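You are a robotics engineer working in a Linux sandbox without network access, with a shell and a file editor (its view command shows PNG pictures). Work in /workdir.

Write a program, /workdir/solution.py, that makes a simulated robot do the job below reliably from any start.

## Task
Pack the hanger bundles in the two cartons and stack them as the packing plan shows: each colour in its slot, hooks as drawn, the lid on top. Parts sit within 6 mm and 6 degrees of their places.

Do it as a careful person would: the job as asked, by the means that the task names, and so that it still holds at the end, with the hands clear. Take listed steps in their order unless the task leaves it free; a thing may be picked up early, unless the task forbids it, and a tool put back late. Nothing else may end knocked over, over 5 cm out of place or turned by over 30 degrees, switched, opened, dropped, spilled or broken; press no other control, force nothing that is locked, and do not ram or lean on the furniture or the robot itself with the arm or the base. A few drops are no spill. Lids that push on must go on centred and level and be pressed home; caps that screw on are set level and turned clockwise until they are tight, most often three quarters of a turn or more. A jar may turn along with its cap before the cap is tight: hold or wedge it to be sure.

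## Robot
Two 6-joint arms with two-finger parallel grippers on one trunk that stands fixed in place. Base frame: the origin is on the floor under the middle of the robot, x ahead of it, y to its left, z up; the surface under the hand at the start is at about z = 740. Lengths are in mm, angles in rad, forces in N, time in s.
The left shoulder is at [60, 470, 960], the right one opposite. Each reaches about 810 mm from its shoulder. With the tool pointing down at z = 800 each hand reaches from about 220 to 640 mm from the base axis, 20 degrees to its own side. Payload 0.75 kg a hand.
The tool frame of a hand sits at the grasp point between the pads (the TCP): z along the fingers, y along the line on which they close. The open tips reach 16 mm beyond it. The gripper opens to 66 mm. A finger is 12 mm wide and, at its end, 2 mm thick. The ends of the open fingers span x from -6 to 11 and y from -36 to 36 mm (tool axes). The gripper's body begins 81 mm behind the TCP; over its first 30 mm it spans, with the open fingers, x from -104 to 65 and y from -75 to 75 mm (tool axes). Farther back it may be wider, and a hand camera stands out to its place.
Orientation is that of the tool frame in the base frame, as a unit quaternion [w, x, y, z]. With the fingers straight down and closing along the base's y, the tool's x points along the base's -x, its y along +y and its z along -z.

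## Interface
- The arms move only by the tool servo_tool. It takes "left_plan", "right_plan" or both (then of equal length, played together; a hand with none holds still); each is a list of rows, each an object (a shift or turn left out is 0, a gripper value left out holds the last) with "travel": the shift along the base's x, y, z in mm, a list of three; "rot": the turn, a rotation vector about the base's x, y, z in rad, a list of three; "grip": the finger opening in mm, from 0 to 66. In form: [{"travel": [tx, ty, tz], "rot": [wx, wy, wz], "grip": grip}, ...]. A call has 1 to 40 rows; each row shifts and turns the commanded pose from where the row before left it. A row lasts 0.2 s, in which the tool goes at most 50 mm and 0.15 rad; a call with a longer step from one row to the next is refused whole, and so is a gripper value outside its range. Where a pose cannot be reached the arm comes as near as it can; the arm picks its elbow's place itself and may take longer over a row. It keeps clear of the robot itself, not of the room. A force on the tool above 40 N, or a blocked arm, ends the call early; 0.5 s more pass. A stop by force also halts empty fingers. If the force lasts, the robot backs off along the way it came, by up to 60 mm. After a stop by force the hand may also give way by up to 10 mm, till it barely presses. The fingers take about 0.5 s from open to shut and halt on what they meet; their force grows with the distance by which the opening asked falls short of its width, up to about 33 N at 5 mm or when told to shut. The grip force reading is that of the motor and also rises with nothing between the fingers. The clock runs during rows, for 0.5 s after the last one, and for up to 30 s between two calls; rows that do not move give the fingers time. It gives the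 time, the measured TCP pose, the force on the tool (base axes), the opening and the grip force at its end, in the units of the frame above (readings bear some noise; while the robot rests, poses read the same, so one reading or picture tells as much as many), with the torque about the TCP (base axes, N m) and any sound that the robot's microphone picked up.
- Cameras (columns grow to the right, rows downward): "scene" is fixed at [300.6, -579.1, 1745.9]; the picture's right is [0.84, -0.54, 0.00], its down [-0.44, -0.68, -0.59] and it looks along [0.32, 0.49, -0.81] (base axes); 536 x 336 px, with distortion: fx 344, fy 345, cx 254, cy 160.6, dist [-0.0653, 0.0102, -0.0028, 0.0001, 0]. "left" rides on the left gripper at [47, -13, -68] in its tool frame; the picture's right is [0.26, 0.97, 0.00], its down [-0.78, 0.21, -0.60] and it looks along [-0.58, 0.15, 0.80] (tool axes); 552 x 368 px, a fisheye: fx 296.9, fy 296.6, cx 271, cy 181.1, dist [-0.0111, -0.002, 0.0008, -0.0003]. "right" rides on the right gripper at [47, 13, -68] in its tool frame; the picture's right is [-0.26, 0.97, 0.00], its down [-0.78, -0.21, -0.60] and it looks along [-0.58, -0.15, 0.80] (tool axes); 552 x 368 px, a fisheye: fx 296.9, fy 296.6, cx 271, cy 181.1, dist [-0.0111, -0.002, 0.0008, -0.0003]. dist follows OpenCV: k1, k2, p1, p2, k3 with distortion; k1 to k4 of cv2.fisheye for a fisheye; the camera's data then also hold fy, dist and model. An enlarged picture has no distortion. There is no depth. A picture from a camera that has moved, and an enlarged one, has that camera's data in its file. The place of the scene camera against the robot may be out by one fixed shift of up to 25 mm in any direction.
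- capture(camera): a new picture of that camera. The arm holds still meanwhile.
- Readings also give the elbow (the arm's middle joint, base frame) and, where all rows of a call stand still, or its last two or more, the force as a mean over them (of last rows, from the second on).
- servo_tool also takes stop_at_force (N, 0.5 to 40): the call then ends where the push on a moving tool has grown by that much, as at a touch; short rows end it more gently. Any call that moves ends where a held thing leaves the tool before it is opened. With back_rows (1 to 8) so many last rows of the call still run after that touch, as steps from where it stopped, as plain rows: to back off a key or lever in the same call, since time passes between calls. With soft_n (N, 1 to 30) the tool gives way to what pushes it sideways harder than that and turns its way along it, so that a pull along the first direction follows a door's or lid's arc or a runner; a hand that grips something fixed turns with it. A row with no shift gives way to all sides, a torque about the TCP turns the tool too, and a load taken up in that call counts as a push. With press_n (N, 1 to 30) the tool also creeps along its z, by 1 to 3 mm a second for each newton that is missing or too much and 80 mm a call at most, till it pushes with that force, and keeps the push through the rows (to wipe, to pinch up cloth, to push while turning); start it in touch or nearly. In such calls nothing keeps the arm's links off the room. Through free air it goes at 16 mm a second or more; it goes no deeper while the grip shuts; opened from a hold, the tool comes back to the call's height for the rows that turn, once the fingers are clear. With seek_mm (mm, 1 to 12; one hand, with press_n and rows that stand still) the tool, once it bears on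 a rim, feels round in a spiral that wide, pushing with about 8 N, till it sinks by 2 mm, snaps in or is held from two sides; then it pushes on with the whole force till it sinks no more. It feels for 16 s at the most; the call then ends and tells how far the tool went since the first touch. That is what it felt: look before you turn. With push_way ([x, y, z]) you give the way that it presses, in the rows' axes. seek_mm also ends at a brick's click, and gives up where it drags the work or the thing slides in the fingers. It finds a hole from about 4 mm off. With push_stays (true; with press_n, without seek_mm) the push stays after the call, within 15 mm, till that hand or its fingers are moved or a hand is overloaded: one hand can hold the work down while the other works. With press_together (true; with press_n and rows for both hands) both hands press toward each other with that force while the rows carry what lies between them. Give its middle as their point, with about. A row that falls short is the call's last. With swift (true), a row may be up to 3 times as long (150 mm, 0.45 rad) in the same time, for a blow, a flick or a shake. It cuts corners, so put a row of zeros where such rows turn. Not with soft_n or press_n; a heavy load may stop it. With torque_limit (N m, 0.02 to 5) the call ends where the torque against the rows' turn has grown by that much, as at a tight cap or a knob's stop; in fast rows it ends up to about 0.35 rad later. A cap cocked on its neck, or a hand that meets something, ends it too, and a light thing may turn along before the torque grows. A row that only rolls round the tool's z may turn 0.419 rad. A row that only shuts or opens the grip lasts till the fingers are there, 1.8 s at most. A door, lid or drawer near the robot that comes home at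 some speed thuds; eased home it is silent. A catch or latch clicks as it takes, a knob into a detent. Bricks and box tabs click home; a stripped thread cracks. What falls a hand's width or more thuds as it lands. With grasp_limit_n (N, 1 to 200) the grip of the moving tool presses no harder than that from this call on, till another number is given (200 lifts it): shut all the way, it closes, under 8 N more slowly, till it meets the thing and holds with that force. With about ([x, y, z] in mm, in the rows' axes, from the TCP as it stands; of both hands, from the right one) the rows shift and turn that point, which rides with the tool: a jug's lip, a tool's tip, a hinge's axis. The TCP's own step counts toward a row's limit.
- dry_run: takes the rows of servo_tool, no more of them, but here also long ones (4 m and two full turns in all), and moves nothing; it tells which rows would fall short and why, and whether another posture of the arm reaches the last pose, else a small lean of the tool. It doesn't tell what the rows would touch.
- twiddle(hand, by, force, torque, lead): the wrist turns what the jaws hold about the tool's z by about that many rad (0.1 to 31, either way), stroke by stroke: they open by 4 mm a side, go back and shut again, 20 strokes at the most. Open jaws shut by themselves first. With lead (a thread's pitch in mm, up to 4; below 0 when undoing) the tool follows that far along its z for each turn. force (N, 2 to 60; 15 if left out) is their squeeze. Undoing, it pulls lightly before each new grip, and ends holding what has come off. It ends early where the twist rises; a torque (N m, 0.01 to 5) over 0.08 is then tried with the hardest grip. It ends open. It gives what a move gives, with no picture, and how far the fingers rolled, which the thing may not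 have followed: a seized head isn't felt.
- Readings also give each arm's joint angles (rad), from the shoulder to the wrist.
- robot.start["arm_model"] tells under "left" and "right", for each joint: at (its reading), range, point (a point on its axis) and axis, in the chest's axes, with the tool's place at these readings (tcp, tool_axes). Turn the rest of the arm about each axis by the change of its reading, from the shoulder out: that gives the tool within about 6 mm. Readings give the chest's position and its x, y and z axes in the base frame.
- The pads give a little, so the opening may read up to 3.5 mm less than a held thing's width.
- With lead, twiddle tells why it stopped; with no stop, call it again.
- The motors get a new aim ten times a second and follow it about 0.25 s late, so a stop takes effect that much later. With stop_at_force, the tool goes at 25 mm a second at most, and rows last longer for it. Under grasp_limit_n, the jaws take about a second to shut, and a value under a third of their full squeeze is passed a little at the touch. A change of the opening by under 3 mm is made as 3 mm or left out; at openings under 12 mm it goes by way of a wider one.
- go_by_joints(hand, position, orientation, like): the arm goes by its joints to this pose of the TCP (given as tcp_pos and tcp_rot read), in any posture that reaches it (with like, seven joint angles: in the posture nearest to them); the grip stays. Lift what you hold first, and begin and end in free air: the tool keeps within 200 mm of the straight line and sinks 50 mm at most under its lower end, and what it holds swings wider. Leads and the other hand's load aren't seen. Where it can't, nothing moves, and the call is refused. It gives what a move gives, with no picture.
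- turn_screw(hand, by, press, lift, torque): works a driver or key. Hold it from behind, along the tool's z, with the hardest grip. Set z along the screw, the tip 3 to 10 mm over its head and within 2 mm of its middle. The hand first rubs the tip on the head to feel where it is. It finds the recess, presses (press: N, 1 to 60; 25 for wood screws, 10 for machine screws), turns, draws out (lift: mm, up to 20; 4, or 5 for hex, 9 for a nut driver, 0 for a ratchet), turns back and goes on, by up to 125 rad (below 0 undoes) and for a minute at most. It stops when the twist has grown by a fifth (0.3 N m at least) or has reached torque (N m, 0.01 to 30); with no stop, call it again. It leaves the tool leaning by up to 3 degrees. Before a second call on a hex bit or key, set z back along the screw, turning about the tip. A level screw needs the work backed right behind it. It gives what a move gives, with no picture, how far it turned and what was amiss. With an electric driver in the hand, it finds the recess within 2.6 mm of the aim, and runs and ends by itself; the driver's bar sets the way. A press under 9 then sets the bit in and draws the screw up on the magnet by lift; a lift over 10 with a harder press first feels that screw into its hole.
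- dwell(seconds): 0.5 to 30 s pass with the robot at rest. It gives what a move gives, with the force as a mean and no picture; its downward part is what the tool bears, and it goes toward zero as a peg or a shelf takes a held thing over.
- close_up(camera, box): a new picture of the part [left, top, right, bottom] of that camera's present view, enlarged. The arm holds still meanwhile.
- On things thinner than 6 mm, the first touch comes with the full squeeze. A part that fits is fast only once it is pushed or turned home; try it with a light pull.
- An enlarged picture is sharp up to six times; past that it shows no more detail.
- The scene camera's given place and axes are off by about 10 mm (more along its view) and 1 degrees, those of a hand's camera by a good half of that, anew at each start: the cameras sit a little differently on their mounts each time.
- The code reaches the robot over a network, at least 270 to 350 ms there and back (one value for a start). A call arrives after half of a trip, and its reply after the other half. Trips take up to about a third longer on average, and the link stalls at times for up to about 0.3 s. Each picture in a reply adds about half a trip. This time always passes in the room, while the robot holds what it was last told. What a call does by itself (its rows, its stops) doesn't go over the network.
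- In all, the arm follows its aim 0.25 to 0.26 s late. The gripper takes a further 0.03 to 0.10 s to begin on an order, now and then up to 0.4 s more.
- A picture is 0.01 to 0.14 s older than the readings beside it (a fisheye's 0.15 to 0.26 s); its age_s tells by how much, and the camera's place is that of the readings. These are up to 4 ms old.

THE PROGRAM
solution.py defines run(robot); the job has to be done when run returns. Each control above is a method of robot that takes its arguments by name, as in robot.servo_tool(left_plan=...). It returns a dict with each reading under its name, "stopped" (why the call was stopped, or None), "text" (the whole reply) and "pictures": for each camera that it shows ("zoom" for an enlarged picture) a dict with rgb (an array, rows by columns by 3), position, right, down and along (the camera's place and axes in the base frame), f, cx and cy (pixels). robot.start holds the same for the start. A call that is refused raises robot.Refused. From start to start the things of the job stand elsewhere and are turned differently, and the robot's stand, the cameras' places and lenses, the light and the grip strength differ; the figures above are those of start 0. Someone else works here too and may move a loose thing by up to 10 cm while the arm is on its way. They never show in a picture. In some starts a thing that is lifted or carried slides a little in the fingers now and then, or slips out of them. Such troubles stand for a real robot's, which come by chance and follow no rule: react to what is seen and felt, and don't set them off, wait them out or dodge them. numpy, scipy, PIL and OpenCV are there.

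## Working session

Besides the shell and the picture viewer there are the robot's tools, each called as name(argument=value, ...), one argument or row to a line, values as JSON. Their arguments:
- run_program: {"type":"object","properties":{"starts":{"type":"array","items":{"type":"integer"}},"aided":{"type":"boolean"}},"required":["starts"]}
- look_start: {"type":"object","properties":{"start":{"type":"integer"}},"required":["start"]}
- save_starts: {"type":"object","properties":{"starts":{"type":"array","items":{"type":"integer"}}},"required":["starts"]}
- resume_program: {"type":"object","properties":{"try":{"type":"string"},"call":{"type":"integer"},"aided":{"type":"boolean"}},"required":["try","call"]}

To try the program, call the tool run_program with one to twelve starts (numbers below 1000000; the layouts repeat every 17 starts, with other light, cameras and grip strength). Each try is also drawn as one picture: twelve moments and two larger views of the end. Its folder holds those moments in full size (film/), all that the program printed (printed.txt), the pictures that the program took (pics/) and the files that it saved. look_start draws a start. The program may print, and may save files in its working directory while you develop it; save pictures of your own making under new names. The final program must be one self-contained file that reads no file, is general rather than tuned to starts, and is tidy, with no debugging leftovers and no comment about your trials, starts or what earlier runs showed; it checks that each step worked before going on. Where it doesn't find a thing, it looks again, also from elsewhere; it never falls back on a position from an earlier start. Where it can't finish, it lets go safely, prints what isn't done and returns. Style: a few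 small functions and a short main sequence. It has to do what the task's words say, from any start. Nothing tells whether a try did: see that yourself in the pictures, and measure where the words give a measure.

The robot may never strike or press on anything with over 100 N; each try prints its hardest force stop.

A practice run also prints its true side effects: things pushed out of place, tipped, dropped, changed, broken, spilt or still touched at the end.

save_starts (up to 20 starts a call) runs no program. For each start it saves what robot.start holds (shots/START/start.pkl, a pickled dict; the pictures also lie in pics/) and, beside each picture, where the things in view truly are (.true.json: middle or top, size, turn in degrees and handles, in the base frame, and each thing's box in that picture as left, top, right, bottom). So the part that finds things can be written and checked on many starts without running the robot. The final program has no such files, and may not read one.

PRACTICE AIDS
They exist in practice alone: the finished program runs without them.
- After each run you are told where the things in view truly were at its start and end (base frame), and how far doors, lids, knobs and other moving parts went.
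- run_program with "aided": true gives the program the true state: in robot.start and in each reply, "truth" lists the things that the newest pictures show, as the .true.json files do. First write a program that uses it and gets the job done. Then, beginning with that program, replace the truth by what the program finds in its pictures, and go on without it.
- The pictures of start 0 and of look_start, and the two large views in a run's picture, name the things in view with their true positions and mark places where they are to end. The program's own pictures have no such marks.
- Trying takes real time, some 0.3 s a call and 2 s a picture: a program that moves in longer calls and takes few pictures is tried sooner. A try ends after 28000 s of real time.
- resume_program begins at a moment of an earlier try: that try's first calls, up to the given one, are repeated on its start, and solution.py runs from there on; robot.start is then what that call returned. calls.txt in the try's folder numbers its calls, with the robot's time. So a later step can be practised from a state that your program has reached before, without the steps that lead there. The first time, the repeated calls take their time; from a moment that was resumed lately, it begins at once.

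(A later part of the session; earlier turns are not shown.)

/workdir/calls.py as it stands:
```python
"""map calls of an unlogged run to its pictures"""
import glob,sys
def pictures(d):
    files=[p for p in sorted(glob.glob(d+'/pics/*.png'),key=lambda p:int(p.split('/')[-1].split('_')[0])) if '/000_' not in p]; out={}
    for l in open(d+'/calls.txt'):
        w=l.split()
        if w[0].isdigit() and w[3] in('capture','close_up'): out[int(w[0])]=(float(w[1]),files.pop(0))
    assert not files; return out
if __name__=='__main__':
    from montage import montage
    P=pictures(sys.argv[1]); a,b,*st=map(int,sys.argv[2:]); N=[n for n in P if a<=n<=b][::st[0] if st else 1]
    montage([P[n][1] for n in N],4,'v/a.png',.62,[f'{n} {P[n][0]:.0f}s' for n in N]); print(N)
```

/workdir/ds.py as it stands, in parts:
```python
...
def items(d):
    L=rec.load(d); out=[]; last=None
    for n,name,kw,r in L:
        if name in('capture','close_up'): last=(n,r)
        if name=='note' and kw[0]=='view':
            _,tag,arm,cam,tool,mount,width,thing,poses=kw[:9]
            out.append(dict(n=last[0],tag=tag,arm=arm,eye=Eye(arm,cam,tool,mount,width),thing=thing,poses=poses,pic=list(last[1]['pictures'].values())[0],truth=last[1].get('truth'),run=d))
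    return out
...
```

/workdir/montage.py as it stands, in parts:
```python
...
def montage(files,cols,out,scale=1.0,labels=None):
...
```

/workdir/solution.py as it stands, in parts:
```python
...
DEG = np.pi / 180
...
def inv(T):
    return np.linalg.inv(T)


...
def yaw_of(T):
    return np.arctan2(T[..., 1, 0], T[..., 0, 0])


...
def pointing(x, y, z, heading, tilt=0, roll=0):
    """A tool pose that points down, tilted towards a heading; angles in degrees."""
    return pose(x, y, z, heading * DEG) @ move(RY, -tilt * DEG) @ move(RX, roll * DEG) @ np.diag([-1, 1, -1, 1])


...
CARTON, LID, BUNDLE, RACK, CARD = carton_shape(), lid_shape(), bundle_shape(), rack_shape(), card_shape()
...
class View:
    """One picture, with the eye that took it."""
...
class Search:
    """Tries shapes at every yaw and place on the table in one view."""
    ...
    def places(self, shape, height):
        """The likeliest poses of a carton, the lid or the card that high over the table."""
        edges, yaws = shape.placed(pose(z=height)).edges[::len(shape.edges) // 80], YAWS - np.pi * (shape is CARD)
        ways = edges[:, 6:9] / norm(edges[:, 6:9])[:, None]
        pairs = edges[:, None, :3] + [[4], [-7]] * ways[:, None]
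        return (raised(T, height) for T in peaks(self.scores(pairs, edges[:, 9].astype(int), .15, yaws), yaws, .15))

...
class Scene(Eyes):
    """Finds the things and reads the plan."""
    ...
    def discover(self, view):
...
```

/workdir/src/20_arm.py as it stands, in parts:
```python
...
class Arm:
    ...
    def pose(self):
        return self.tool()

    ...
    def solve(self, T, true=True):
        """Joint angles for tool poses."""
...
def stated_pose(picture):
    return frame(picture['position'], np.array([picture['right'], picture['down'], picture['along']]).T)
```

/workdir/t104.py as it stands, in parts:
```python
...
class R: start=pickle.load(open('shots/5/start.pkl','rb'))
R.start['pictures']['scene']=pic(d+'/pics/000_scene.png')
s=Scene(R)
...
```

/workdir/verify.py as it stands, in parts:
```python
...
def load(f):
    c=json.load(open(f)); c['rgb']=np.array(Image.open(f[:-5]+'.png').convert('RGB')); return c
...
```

View /workdir/runs/045_start172/film.png

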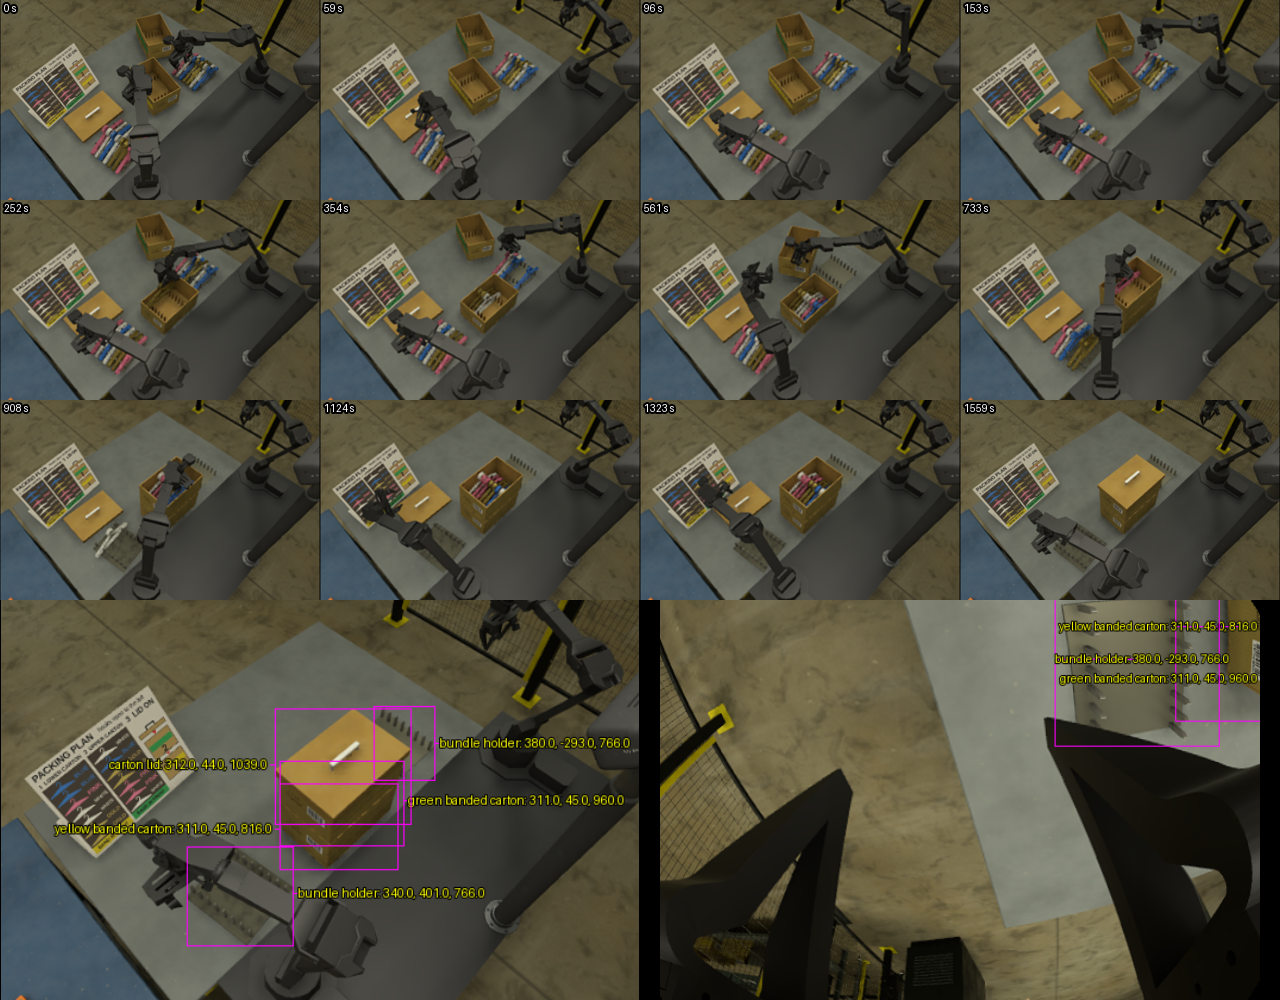

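```bash
cd /workdir && awk '$2>985' runs/045_start172/calls.txt | awk '{printf "%s:%d:%s ", $1,$2,substr($4,1,2)} END{print ""}'; sed -n 1,15p src/60_planning.py; python3 - <<'E'
from calls import pictures
from montage import montage
P=pictures('runs/045_start172'); N=[n for n,(t,p) in P.items() if 1010<t<1480 and 'zoom' not in p]
print(len(N)); N=N[:48]
montage([P[n][1] for n in N],6,'v/a.png',.45,[f'{n} {P[n][0]:.0f}s {P[n][1][-9:-4]}' for n in N])
E
```

```text
478:986:se 479:986:ca 480:994:se 481:999:se 482:1000:cl 483:1001:cl 484:1006:se 485:1006:ca 486:1007:cl 487:1009:se 488:1010:ca 489:1010:cl 490:1012:se 491:1013:se 492:1014:se 493:1016:se 494:1020:se 495:1027:se 496:1028:cl 497:1029:cl 498:1034:se 499:1035:ca 500:1036:cl 501:1042:se 502:1042:ca 503:1044:cl 504:1050:se 505:1051:ca 506:1052:cl 507:1057:se 508:1058:ca 509:1059:cl 510:1066:se 511:1066:ca 512:1068:cl 513:1073:se 514:1073:ca 515:1075:cl 516:1078:se 517:1079:ca 518:1080:cl 519:1086:se 520:1086:ca 521:1088:cl 522:1095:se 523:1095:ca 524:1096:cl 525:1102:se 526:1102:ca 527:1103:cl 528:1107:se 529:1108:ca 530:1109:cl 531:1113:se 532:1113:ca 533:1115:cl 534:1121:se 535:1122:ca 536:1123:cl 537:1129:se 538:1129:ca 539:1131:cl 540:1137:se 541:1138:cl 542:1139:cl 543:1144:se 544:1144:ca 545:1145:cl 546:1150:se 547:1150:ca 548:1152:cl 549:1159:se 550:1159:ca 551:1161:cl 552:1167:se 553:1167:ca 554:1169:cl 555:1174:se 556:1174:ca 557:1176:cl 558:1179:se 559:1180:ca 560:1181:cl 561:1185:se 562:1186:ca 563:1187:cl 564:1193:se 565:1194:ca 566:1195:cl 567:1200:se 568:1201:ca 569:1205:se 570:1205:ca 571:1209:se 572:1210:ca 573:1214:se 574:1214:ca 575:1215:cl 576:1219:se 577:1220:ca 578:1225:se 579:1225:ca 580:1230:se 581:1230:ca 582:1231:cl 583:1236:se 584:1236:ca 585:1239:se 586:1239:ca 587:1244:se 588:1245:ca 589:1254:se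 590:1262:se 591:1262:cl 592:1263:cl 593:1266:se 594:1267:ca 595:1267:cl 596:1274:se 597:1274:ca 598:1279:se 599:1279:ca 600:1283:se 601:1283:ca 602:1289:se 603:1289:ca 604:1290:cl 605:1294:se 606:1295:ca 607:1298:se 608:1299:ca 609:1302:se 610:1302:ca 611:1303:cl 612:1310:se 613:1310:ca 614:1316:se 615:1316:ca 616:1323:se 617:1323:ca 618:1324:cl 619:1331:se 620:1331:ca 621:1337:se 622:1338:ca 623:1342:se 624:1342:ca 625:1343:cl 626:1351:se 627:1351:ca 628:1352:cl 629:1357:se 630:1357:ca 631:1365:se 632:1365:ca 633:1373:se 634:1379:se 635:1380:cl 636:1381:cl 637:1385:se 638:1385:ca 639:1386:cl 640:1391:se 641:1391:ca 642:1395:se 643:1396:ca 644:1399:se 645:1400:ca 646:1400:cl 647:1405:se 648:1405:ca 649:1409:se 650:1409:ca 651:1413:se 652:1413:ca 653:1414:cl 654:1419:se 655:1422:se 656:1422:ca 657:1426:se 658:1426:ca 659:1430:se 660:1430:ca 661:1431:cl 662:1437:se 663:1441:se 664:1441:ca 665:1442:cl 666:1447:se 667:1447:ca 668:1450:se 669:1451:ca 670:1455:se 671:1455:ca 672:1461:se 673:1461:ca 674:1468:se 675:1471:se 676:1472:se 677:1474:se 678:1474:ca 679:1475:cl 680:1480:se 681:1480:ca 682:1486:se 683:1487:se 684:1488:se 685:1491:se 686:1491:ca 687:1492:cl 688:1497:se 689:1498:ca 690:1504:se 691:1505:ca 692:1505:cl 693:1508:se 694:1509:ca 695:1512:se 696:1512:ca 697:1516:se 698:1523:se 699:1524:ca 700:1524:cl 701:1528:se 702:1528:ca 703:1532:se 704:1533:se 705:1534:se 706:1535:se 707:1536:se 708:1538:se 709:1540:se 710:1541:se 711:1543:se 712:1543:ca 713:1544:cl 714:1549:se 715:1549:ca 716:1554:se 717:1558:se 


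# ------------------------------------------------------------------ planning

FIXED = [box((-400, 1300), (-1200, 1200), (0, TABLE)), box((-400, 185), (-650, 650), (0, 835)),
         box((-400, -40), (-150, 150), (0, 1600)), box((-40, 135), (400, 540), (0, 1010)),
         box((-40, 135), (-540, -400), (0, 1010))]
UNKNOWN = box((200, 1000), (-650, 650), (TABLE, 900))
BODY_POINTS = surface(FOREARM, 45), surface(HAND, 28), surface(FINGERS, 28)
MARGIN, STEP_COST = 15, 3
DROP = 38  # a bundle this far over its seat is between the teeth, with the fingers above its neighbours
OVER_HOOK = 143  # the fingertips shut this far over a seat miss a bundle that sits in it
SET_DOWN = spread(3, 3, .6, .15, .15, 1.5)


66
```

View /workdir/v/a.png

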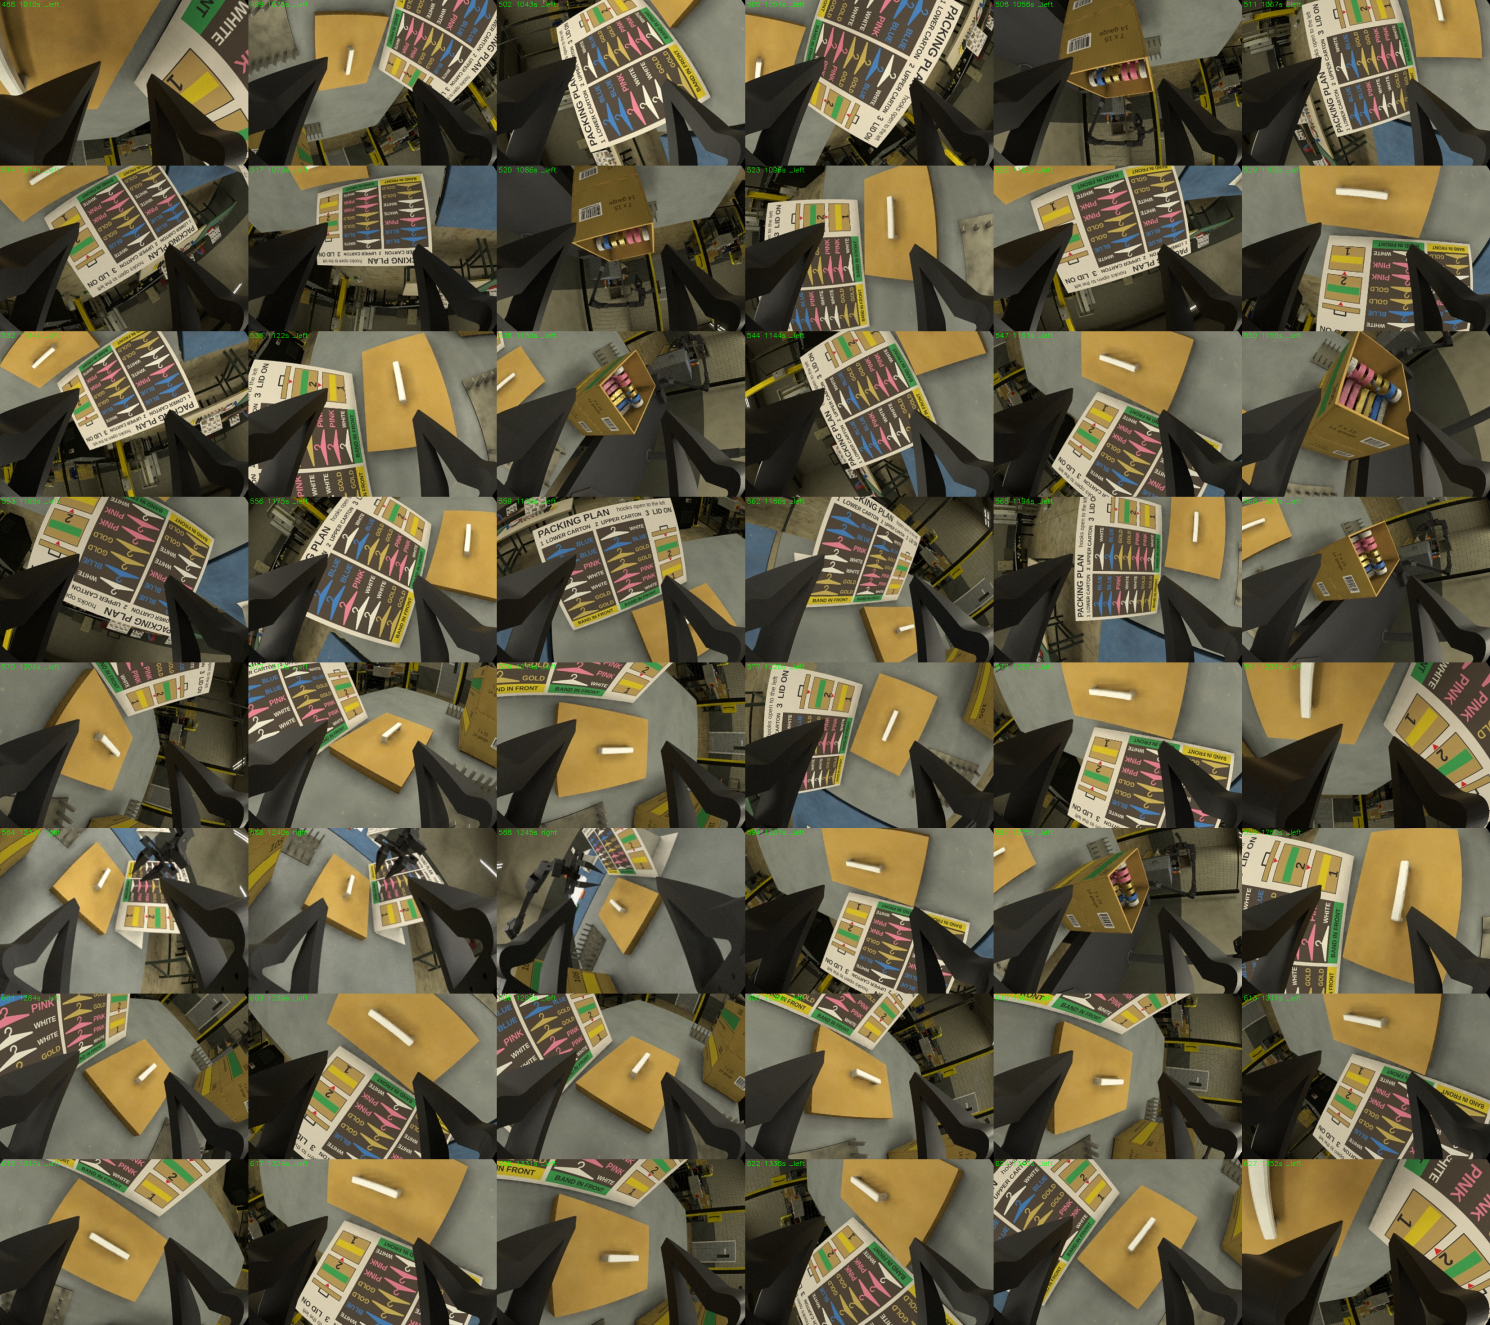

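```bash
cd /workdir && export OMP_NUM_THREADS=1 && grep -n "def gaps" -A8 src/10_geometry.py; grep -n "def things" -B1 -A12 src/60_planning.py; grep -n "def solve" -A22 src/20_arm.py; grep -n "def mount" -A14 src/20_arm.py;  grep -n "def camera" -A14 src/20_arm.py; cat verify2.py | head -40; cat > t105.py <<'E'
from calls import pictures
from montage import montage
P=pictures('runs/045_start172'); N=[n for n in P if 470<=n<=497 or 575<=n<=582]
montage([P[n][1] for n in N],4,'v/a.png',.62,[f'{n} {P[n][0]:.0f}s {P[n][1][-9:-4]}' for n in N])
E
python3 t105.py
```

```text
137:def gaps(points, boxes):
138-    """How far points lie outside the nearest of the boxes."""
139-    flat = np.vstack([points.reshape(-1, 3).T, np.ones(points.size // 3)]).astype(np.float32)
140-    halves = half_sizes(boxes)[..., None].astype(np.float32)
141-    least = np.full(flat.shape[1], np.inf, np.float32)
142-    for rows, half in zip(inv(boxes)[:, :3].astype(np.float32) * halves, halves):
143-        least = np.minimum(least, (abs(rows @ flat) - half).max(0))
144-    return least.reshape(points.shape[:-1])
133-    @property
134:    def things(self):
135-        return [thing for thing in self.stock if not thing.rides(*self.missing)]
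136-
137-    def hulls(self, *without):
138-        """Boxes around the things, and around where the missing ones may be."""
139-        known = [thing.pose() @ thing.shape.hull for thing in self.things if not thing.rides(*without)]
140-        vague = [t.pose() @ grown(t.shape.hull[0], (100, 100, 0)) if t.base else UNKNOWN for t in self.missing]
141-        return np.vstack([FIXED, *known, np.reshape(vague, (-1, 4, 4))])
142-
143-    def obstacles(self, arm, *without):
144-        return np.vstack([self.hulls(*without), arm.other.boxes()])
145-
146-    def room(self, thing, spots):
67:    def solve(self, T, true=True):
68-        """Joint angles for tool poses."""
69-        v = self.links + self.error[:15] * true
70-        T = inv(pose(*v[:3]) @ move(RX, v[3]) @ move(RY, v[4])) @ T
71-        wrist = T[..., :3, 3] - v[14] * T[..., :3, 2]
72-        upper, crank, fore = np.hypot(v[7], v[8]), np.arctan2(v[7], v[8]), v[10]
73-        bend = np.arccos(np.clip((norm(wrist) ** 2 - upper ** 2 - fore ** 2) / (2 * upper * fore), -1, 1))
74-        waist = np.arctan2(wrist[..., 1], wrist[..., 0])
75-        shoulder = (np.arctan2(norm(wrist[..., :2]), wrist[..., 2]) - crank
76-                    - np.arctan2(fore * np.sin(bend), upper + fore * np.cos(bend)))
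77-        M = move(RY, -shoulder - bend - crank) @ move(RZ, -waist) @ T
78-        q = np.stack([waist, shoulder, bend + crank, np.arctan2(M[..., 1, 2], M[..., 0, 2]),
79-                      np.arccos(np.clip(M[..., 2, 2], -1, 1)), np.arctan2(M[..., 2, 1], -M[..., 2, 0])], -1)
80-        return wrap(q - v[JOINTS])
81-
82-    def sag(self, q):
83-        """How far the arm's weight turns each joint."""
84-        frames, torque = self.frames(q, False), np.zeros(np.shape(q))
85-        for last, link, place, mass in MASSES:
86-            centre = apply(frames[..., link, :, :], [place])[..., 0, :]
87-            for j, k in enumerate(JOINTS[:last + 1]):
88-                moment = np.cross(centre - frames[..., k, :3, 3], [0, 0, -9.81 * mass])
89-                torque[..., j] += (moment * frames[..., k, :3, LINK_AXES[k] - RX]).sum(-1)
57:    def mount(self):
58-        return self.stated_mount @ exp(self.error[15:])
59-
60-    def camera(self, q):
61-        """The camera's pose, and the twists by which each error moves it."""
62-        frames = self.frames(q)
63-        camera = frames[..., -1, :, :] @ self.mount()
64-        twists = np.swapaxes(adjoint(frames), -1, -2)[..., range(15), LINK_AXES, :]
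65-        return camera, np.concatenate([np.swapaxes(twists, -1, -2), adjoint(camera)], -1)
66-
67-    def solve(self, T, true=True):
68-        """Joint angles for tool poses."""
69-        v = self.links + self.error[:15] * true
70-        T = inv(pose(*v[:3]) @ move(RX, v[3]) @ move(RY, v[4])) @ T
71-        wrist = T[..., :3, 3] - v[14] * T[..., :3, 2]
60:    def camera(self, q):
61-        """The camera's pose, and the twists by which each error moves it."""
62-        frames = self.frames(q)
63-        camera = frames[..., -1, :, :] @ self.mount()
64-        twists = np.swapaxes(adjoint(frames), -1, -2)[..., range(15), LINK_AXES, :]
65-        return camera, np.concatenate([np.swapaxes(twists, -1, -2), adjoint(camera)], -1)
66-
67-    def solve(self, T, true=True):
68-        """Joint angles for tool poses."""
69-        v = self.links + self.error[:15] * true
70-        T = inv(pose(*v[:3]) @ move(RX, v[3]) @ move(RY, v[4])) @ T
71-        wrist = T[..., :3, 3] - v[14] * T[..., :3, 2]
72-        upper, crank, fore = np.hypot(v[7], v[8]), np.arctan2(v[7], v[8]), v[10]
73-        bend = np.arccos(np.clip((norm(wrist) ** 2 - upper ** 2 - fore ** 2) / (2 * upper * fore), -1, 1))
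74-        waist = np.arctan2(wrist[..., 1], wrist[..., 0])
"""verify2.py run,x,y,yaw: the last good picture of each full carton, as the program confirmed its last bundle"""
from verify import *
def last_views(d,x,y,yaw):
    files=sorted(glob.glob(d+'/pics/*.json'),key=lambda f:int(f.split('/')[-1].split('_')[0])); out=[]
    for tier in(0,1):
        C=pose(x,y,TABLE+NESTED*tier,yaw*DEG); slots=[pose(0,(3-k)*SLOT_PITCH,FLOOR) for k in range(7)]
        shape=joined([CARTON]+[BUNDLE.placed(T,COLOURS[c]) for T,c in zip(slots,PLAN[tier])]); found=[]
        lo,hi=((.35,.72),(.8,1))[tier]
        for n,f in list(enumerate(files))[int(lo*len(files)):int(hi*len(files))+1]:
            if 'zoom' in f or 'scene' in f: continue
            c=json.load(open(f)); cam=stated_pose(c)
            p=apply(inv(cam)@C,[(0,0,130)])[0]; e=apply(inv(C),[cam[:3,3]])[0]
            if p[2]<.68*norm(p) or e[2]<200 or norm(p)>520 or norm(e[:2])>2.2*(e[2]-130): continue
            view=View(load(f),Eye(cam)); guess=inv(cam)@C
            fit=Fit(view,shape,guess,carried(inv(guess),spread(8,8,8,3.5,3.5,3.5))+spread(4,4,2,.5,.5,1))
            if not fit.count: continue
            ok=[]
            for T,c_ in zip(slots,PLAN[tier]):
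                pts=Mark(Thing('',BUNDLE,Place(fit.pose@T,np.eye(6))),CREST).plain(np.eye(4),fit.pose@shape.boxes)
                t=Counter(view.tints(pts)) if len(pts) else Counter(); ok.append(t[c_]/max(2,t.total()))
            found.append((n,f,fit.pose,ok))
        good=[t for t in found if sorted(t[3])[1]>=.5] or found
        n,f,T,ok=good[-1]
        c=load(f); view=View(c,Eye(np.eye(4))); P=view.project(apply(T,grid((-138,138),(-91,91),152))); a,b=P.min(0)-5,P.max(0)+5
        a=np.clip(a,0,[552,368]).astype(int); b=np.clip(b,0,[552,368]).astype(int); Z=min(400/(b-a)[0],300/(b-a)[1])
        im=cv2.resize(c['rgb'][a[1]:b[1],a[0]:b[0]],None,fx=Z,fy=Z,interpolation=cv2.INTER_CUBIC)
        im=np.clip(im*(235/np.percentile(im,98)),0,255).astype(np.uint8)
        px=lambda q:tuple(((view.project(apply(T,[q]))[0]-a+.5)*Z).astype(int))
        for S in slots: cv2.circle(im,px(apply(S,[(0,0,127)])[0]),2,(255,0,0),-1)
        cv2.putText(im,'B',px((0,-91,152)),0,.6,(0,255,0),2); cv2.putText(im,'+x',px((110,0,152)),0,.6,(0,255,255),2)
        tile=np.zeros((300,400,3),np.uint8); tile[:im.shape[0],:im.shape[1]]=im[:300,:400]
        cv2.putText(tile,f"{d[-3:]} t{tier} {f.split('/')[-1][:5]}",(3,14),0,.5,(255,255,0),1); out.append(tile); print(d,tier,f.split('/')[-1],np.round(ok,1))
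    return out
for line in sys.argv[1:]:
    d,*v=line.split(','); cv2.imwrite(f'v/ver_{d[-3:]}.png',np.hstack(last_views('runs/'+d,*map(float,v)))[...,::-1])
```

View /workdir/v/a.png

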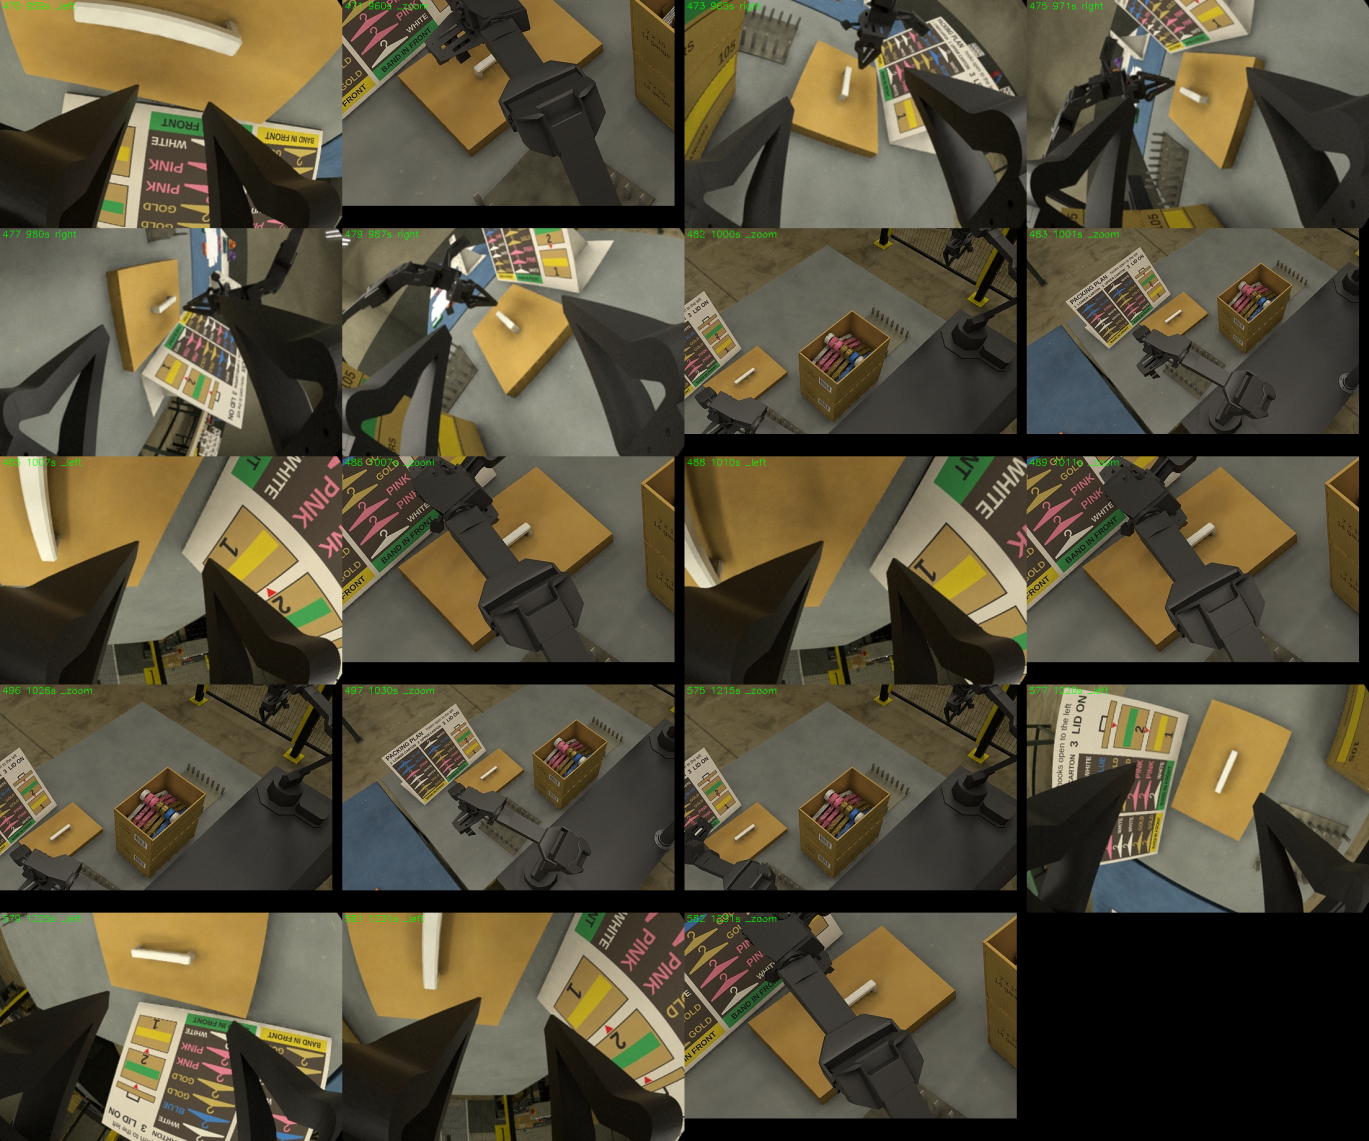

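```bash
cd /workdir && export OMP_NUM_THREADS=1 && cat > t106.py <<'E'
import json,pickle,sys,numpy as np
from PIL import Image
from calls import pictures
from solution import *
np.set_printoptions(precision=2,suppress=True,linewidth=190)
def xyz(T): return np.r_[T[:3,3],yaw_of(T)/DEG].round()
def pic(p):
    c=json.load(open(p.replace('.png','.json'))); c['rgb']=np.array(Image.open(p).convert('RGB')); return c
d='runs/045_start172'; P=pictures(d)
class R: start=pickle.load(open('shots/2/start.pkl','rb'))
R.start['pictures']['scene']=pic(d+'/pics/000_scene.png')
s=Scene(R); a=s.arms[0]
for n in [n for n in P if 462<n<490 or n in (581,627,664,672,678)]:
    if 'left' in P[n][1]:
        T=stated_pose(pic(P[n][1]))@inv(a.stated_mount); print(n,T[:3,3].round(),'y',T[:3,1],'z',T[:3,2],'q',a.solve(T,False))
for arm in s.arms: arm.q=arm.solve(pointing(270,540*arm.side,1100,0))
for n in (3,4,7,10,13): 
    if n in P and 'zoom' in P[n][1]: s.discover(View(pic(P[n][1]),s.camera))
print([(t.name,xyz(t.pose())) for t in s.things if t.shape is not BUNDLE])
for n in (482,483):
    v=View(pic(P[n][1]),s.camera); print(n,[xyz(T) for T in list(Search(v).places(LID,0))[:4]])
E
python3 t106.py; sed -n 92,175p src/20_arm.py; sed -n 146,330p src/60_planning.py
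```

```text
463 [ 235.   49. 1058.] y [ 1.   -0.02 -0.03] z [-0.04 -0.36 -0.93] q [-1.09  0.12  1.48 -0.21  1.24  0.53]
468 [ 235.   71. 1120.] y [ 1.   -0.02 -0.03] z [-0.03 -0.37 -0.93] q [-1.06  0.06  1.35 -0.22  1.42  0.52]
470 [623. 343. 837.] y [ 0.01  1.   -0.03] z [ 0.32 -0.03 -0.95] q [-0.24  0.7   1.3   0.06  0.81 -0.27]
485 [681. 315. 841.] y [0.95 0.11 0.29] z [ 0.31 -0.36 -0.88] q [-0.15  0.92  0.9  -0.38  0.96  1.53]
488 [692. 304. 808.] y [0.95 0.11 0.28] z [ 0.3  -0.36 -0.88] q [-0.16  1.04  0.79 -0.38  0.96  1.51]
581 [663. 330. 884.] y [0.98 0.06 0.19] z [ 0.2  -0.37 -0.91] q [-0.12  0.89  0.81 -0.38  1.21  1.53]
627 [680. 308. 838.] y [0.92 0.13 0.38] z [ 0.4  -0.29 -0.87] q [-0.19  0.86  1.04 -0.3   0.78  1.47]
664 [678. 301. 838.] y [0.92 0.12 0.38] z [ 0.4  -0.26 -0.88] q [-0.21  0.86  1.04 -0.24  0.79  1.42]
678 [608. 308. 803.] y [0.95 0.11 0.28] z [ 0.3  -0.35 -0.89] q [-0.19  0.73  1.42 -0.48  0.67  1.66]
[('lid', array([607., 365., 740.,  -1.])), ('rack', array([ 432., -279.,  740.,   90.]))]
482 [array([670., 320., 740.,  90.]), array([ 465., -185.,  740.,    0.]), array([670., 280., 740.,  90.]), array([ 510., -185.,  740.,    0.])]
483 [array([670., 320., 740.,  90.]), array([890., 540., 740., 105.]), array([910., 365., 740.,  85.]), array([1020.,  535.,  740.,   95.])]
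    def read(self, reply):
        turn = Rotation.from_quat(np.roll(reply[self.name + '_tcp_rot'], -1)).as_matrix()
        self.q = self.solve(frame(reply[self.name + '_tcp_pos'], turn), False)
        self.width = reply[self.name + '_width']

    def play(self, rows, **options):
        for i in range(0, len(rows), 40):
            reply = self.robot.servo_tool(**{self.name + '_plan': rows[i:i + 40]}, **options)
            self.read(reply)
            self.other.read(reply)
            if reply['stopped']:
                self.aim = self.q - self.sag(self.q)
                return reply['stopped']

    def follow(self, path, speed=42, grip=None, rest=0):
        """Go through joint waypoints at about that many mm a row."""
        path = self.paced(np.vstack([self.q, path]), speed)
        sag = self.sag(path)
        friction = np.array([.14, .3, .42, .12, .21, .18]) * DEG + np.outer(.58 * abs(sag[:, 1]), np.eye(6)[1])
        lead, aims = self.aim - path[0] + sag[0], [self.aim]
        for i in range(1, len(path)):
            lead = np.clip(lead + 6 * (path[i] - path[i - 1]), -friction[i], friction[i])
            aims.append(path[i] - sag[i] + lead)
        rows = self.rows(np.array(aims))
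        if grip is not None:
            rows[0] = dict(rows[0], grip=float(grip))
        stopped = self.play(rows + [{}] * rest)
        if stopped and 'left the tool' not in stopped and speed > CAUTIOUS:
            print(f'the {self.name} arm was stopped: going on slowly')
            return self.follow(path[norm((path - self.q) * JOINT_MM).argmin():], CAUTIOUS, grip, rest)
        if stopped:
            raise Trouble(f'the {self.name} arm was stopped: {stopped}')
        self.aim = aims[-1] + .7 * (self.q - path[-1])

    def rows(self, aims):
        """Rows through joint aims, short enough to be taken and not to stall a heavily loaded shoulder as it lifts."""
        tools, rows = self.tool(aims, False), []
        lifts = -np.diff(aims[:, 1]) / np.interp(self.sag(aims[1:])[:, 1] / DEG, [1.6, 2], [5, 1.1]) / DEG
        for A, B, lift in zip(tools, tools[1:], lifts):
            travel, turn = B[:3, 3] - A[:3, 3], log(B @ inv(A))[3:]
            parts = int(max(norm(travel) / 49.5, norm(turn) / .148, lift)) + 1
            rows += [{'travel': (travel / parts).tolist(), 'rot': (turn / parts).tolist()}] * parts
        return rows

    def paced(self, path, speed):
        """One waypoint a row, slower at the start, at corners, at full stretch and at the end."""
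        parts = 2 + int(abs(np.diff(path, axis=0)).max() / .03)
        fine = np.vstack([np.linspace(a, b, parts) for a, b in zip(path, path[1:])])
        tools = self.tool(fine)
        steps = log(inv(tools[:-1]) @ tools[1:])
        cost = np.maximum(np.maximum(norm(steps[:, :3]), 310 * norm(steps[:, 3:])),
                          220 * abs(np.diff(fine, axis=0)).max(1))
        cost *= np.interp(fine[1:, 2], [.55, 1.1], [2.2, 1])
        ways = np.diff(path, axis=0) / (norm(np.diff(path, axis=0))[:, None] + 1e-9)
        cost[parts - 1::parts] += speed * np.minimum(norm(np.diff(ways, axis=0)), 1)
        way = np.r_[0, np.cumsum(cost + 1e-9)]
        count = int(way[-1] / speed + 1.8) + (way[-1] > 2 * speed)
        pace = np.minimum(np.minimum(np.arange(count), np.arange(count)[::-1]) + .7, 2)
        marks = np.r_[0, np.cumsum(pace)] * way[-1] / pace.sum()
        return np.array([np.interp(marks, way, joint) for joint in fine.T]).T

    def go(self, *tools, speed=25, **options):
        """Go straight from one tool pose to the next."""
        path = self.solve(np.vstack([between(A, B)[1:] for A, B in zip((self.tool(), *tools), tools)]))
        if not within_reach(path, 6 * DEG).all():
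            raise Trouble(f'the {self.name} arm cannot reach')
        self.follow(path, speed, **options)

    def settle(self, T, slack, hold=np.eye(4), points=((0, 0, 0),)):
        """Correct until points in a frame on the tool are within that many mm, along its axes, of their places."""
        for _ in range(5):
            if (abs(apply(inv(T @ hold) @ self.tool() @ hold, points) - points) < slack).all():
                return
            self.go(T)

    def grip(self, width, **options):
        self.play([{'grip': float(width)}], **options)


def within_reach(q, spare=0):
    return ((q > LOWEST - spare) & (q < HIGHEST + spare / 2)).all(-1)


def strain(q):
    def room(self, thing, spots):
        """How clear of the others and how far inside the known table a thing would stand at (x, y, yaw)."""
        foot = surface(thing.shape.hull[:1] @ np.diag([1, 1, 1e-3, 1]), 48)
        foot = np.unique(foot[abs(apply(inv(thing.shape.hull[0]), foot)).max(1) > .99] * [1, 1, 0], axis=0)
        points = apply(pose(spots[:, 0], spots[:, 1], TABLE + 25, spots[:, 2]), foot)
        inside = np.minimum(points[..., :2] - self.table[0], self.table[1] - points[..., :2]).min((1, 2))
        return gaps(points, self.hulls(thing)).min(1), inside

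    def stops(self, thing):
        """Free places on the table or in the racks at which a thing can be taken anew."""
        if thing.shape is BUNDLE:
            racks = [rack for rack in self.things if rack.shape is RACK]
            slots = [in_rack(rack, slot, turn) for rack in racks for slot in RACK_SLOTS for turn in TURNS]
            taken = np.array([t.pose() @ BUNDLE.hull[0] for t in self.things if t.shape is BUNDLE and t is not thing])
            return [slot for slot in slots if gaps(apply(slot.poses()[0], BUNDLE.feet), taken).min() > 10]
        spots, best = RANDOM.uniform([*self.table[0], -np.pi], [*self.table[1], np.pi], (900, 3)), np.full(900, -np.inf)
        for step in np.geomspace(40, 3, 30):
            tried = RANDOM.normal(spots, [step, step, step / 150])
            room = np.minimum(*(self.room(thing, tried) - np.c_[[MARGIN, -10]]))
            better = (room > best) & (best < 0)
            spots[better], best[better] = tried[better], room[better]
        x, y, z = thing.pose()[:3, 3]
        return [on_table(*spot) for spot in [*spots[best > 0][:250]] + [(x, y, yaw_of(thing.pose()))] * int(z < TABLE + 5)]

    def stack_spot(self, lower, upper, lid, tiers):
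        """The (x, y, yaw) at which the stack is easiest to build."""
        spots = np.mgrid[self.table[0, 0] + 60:740:22, -450:450:15, -np.pi:np.pi:np.pi / 12].reshape(3, -1).T
        for step in (1, .4, .15):
            clear, inside = self.room(lower, spots)
            usable = (clear > 7) & (inside > -40)
            spots, costs = spots[usable], ((25 - clear) / 14) ** 2 + (np.minimum(inside, 0) / 22) ** 2
            costs = costs[usable] + sum(self.tier_costs(spots, NESTED * i, bundles) for i, bundles in enumerate(tiers))
            costs += self.top_costs(spots, CARTON_HIGH, upper) + self.top_costs(spots, NESTED + CARTON_HIGH, lid)
            if not np.isfinite(costs).any():
                raise Trouble('no place for the stack')
            best = spots[np.argsort(costs)[:10]]
            spots = np.vstack([best, best.repeat(40, 0) + RANDOM.normal(0, step * np.array([12, 10, .1]), (400, 3))])
        return best[0]

    def tier_costs(self, spots, height, bundles):
        ways = pose(0, [[-3 * SLOT_PITCH], [3 * SLOT_PITCH]], [TOOTH_TIPS + 8, CARTON_HIGH + MARGIN + 3])
        tools = pose(spots[:, 0], spots[:, 1], TABLE + height, spots[:, 2])[:, None, None] @ ways
        costs = np.concatenate([strain(arm.solve(tools[..., None, :, :] @ BUNDLE.grasps)) for arm in self.arms], -1)
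        put = np.maximum(costs[:, :, 0].max(1), costs[:, :, 1].min(1)) + np.tile(BUNDLE.effort, 2)
        ways = np.array([self.open_way(bundle, Station(bundle)).poses() for bundle in bundles])
        take, turned = (reach_costs(self.arms, BUNDLE, ways @ move(RZ, turn), BUNDLE.grasps) for turn in (0, np.pi))
        by_a_stop = STEP_COST + (put + np.minimum(take, turned).min(0)).min(1)
        return np.minimum((put + take[:, None]).min(2), by_a_stop).mean(0)

    def top_costs(self, spots, height, thing):
        """High where a thing would have to change hands on its way to the stack."""
        tools = pose(spots[:, 0], spots[:, 1], TABLE + height, spots[:, 2])[:, None] @ np.unique(thing.shape.squared, axis=0)
        takes = thing.pose() @ thing.shape.grasps
        costs = [strain(arm.solve(tools)).min(1) + strain(arm.solve(takes)).min() for arm in self.arms]
        return np.minimum(np.min(costs, 0), 2 * STEP_COST)

    def open_way(self, thing, station):
        """Raise a station's last pose until the thing is above all low things near it."""
        others = self.hulls(thing)
        others = others[others[:, 2, 3] + abs(others[:, 2, :3]).sum(1) < (station.base.pose() @ station.rest)[2, 3] + 145]
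        for _ in range(40):
            T = station.poses()[2]
            if T[2, 3] > TABLE + 2 * MARGIN and gaps(apply(T, thing.shape.points), others).min() > MARGIN + 1:
                break
            station.ways[2] = raised(station.ways[2], 4)
        return station

    def fits(self, arm, thing, grasp, station):
        """Whether the arm has room to hold a thing at a station and to come and go."""
        ways = station.poses()
        q = arm.solve(np.vstack([ways @ grasp, [ways[0] @ grasp @ thing.shape.back]]))
        forearm, hand, fingers = body_points(arm, q)
        others = self.hulls(thing)
        return (abs(np.diff(q[[3, 0, 1, 2]], axis=0)).max() < 1.2
                and gaps(np.hstack([forearm, hand]), others).min() > 2
                and gaps(hand[0], ways[0] @ thing.shape.hull).min() > 2
                and (thing.shape is BUNDLE or gaps(fingers, others).min() > 2))

    def first_move(self, thing, goals, stops):
        """The first arm and grasp, and all stations, of the moves that bring a thing to a goal; or None."""
        shape, stations = thing.shape, [self.open_way(thing, s) for s in (Station(thing), *goals, *stops)]
        holds = [(arm, grasp) for arm in self.arms for grasp in shape.grasps]
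        ways = np.array([station.poses() for station in stations])
        costs = reach_costs(self.arms, shape, ways, shape.grasps)
        costs[1:] = np.maximum(costs[1:], reach_costs(self.arms, shape, ways[1:], shape.squared))
        detours = norm(ways[:, 0, :2, 3] - ways[0, 0, :2, 3]) / 800 + [abs(station.aside) / 80 for station in stations]
        costs, checked = costs + detours[:, None], set()
        while chain := cheapest_chain(costs, np.tile(shape.effort, 2) + STEP_COST, len(goals)):
            for s, g in chain:
                if (s, g) not in checked and not self.fits(holds[g][0], thing, holds[g][1], stations[s]):
                    costs[s, g] = np.inf
                    break
                checked.add((s, g))
            else:
                s, g = chain[1]
                arm, grasp = holds[g]
                if route(arm, *arm.solve(ways[[0, s], 2] @ grasp), self.hulls(thing), shape, inv(grasp)) is not None:
                    return arm, grasp, [stations[0]] + [stations[s] for s, g in chain[1::2]]
                costs[0, g] = np.inf

    def next_move(self, thing, goals, stops):
        """A thing with its first move or, if it has none, a bundle that can clear a slot for it by changing racks."""
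        if found := self.first_move(thing, goals, stops):
            return thing, *found
        for other in sorted(self.things, key=lambda other: norm(other.centre())):
            if other.shape is BUNDLE and other.base is thing.base and other is not thing:
                if found := self.first_move(other, [stop for stop in self.stops(other) if stop.base is not thing.base], []):
                    return other, *found
        raise Trouble(f'no way to move the {thing.name}')


def cheapest_chain(costs, effort, goals):
    """(station, grasp) at both ends of each move from station 0 to one of the goals that follow it."""
    to_go = np.full(len(costs), np.inf)
    to_go[1:goals + 1] = 0
    for _ in range(4):
        holding = (costs + to_go[:, None]).min(0) + effort
        to_go = np.minimum(to_go, (costs + holding).min(1))
    chain, s = [], 0
    while 0 < to_go[s] < np.inf:
        g = np.argmin(costs[s] + holding)
        chain.append((s, g))
        s = np.argmin(costs[:, g] + to_go)
        chain.append((s, g))
    return chain
```

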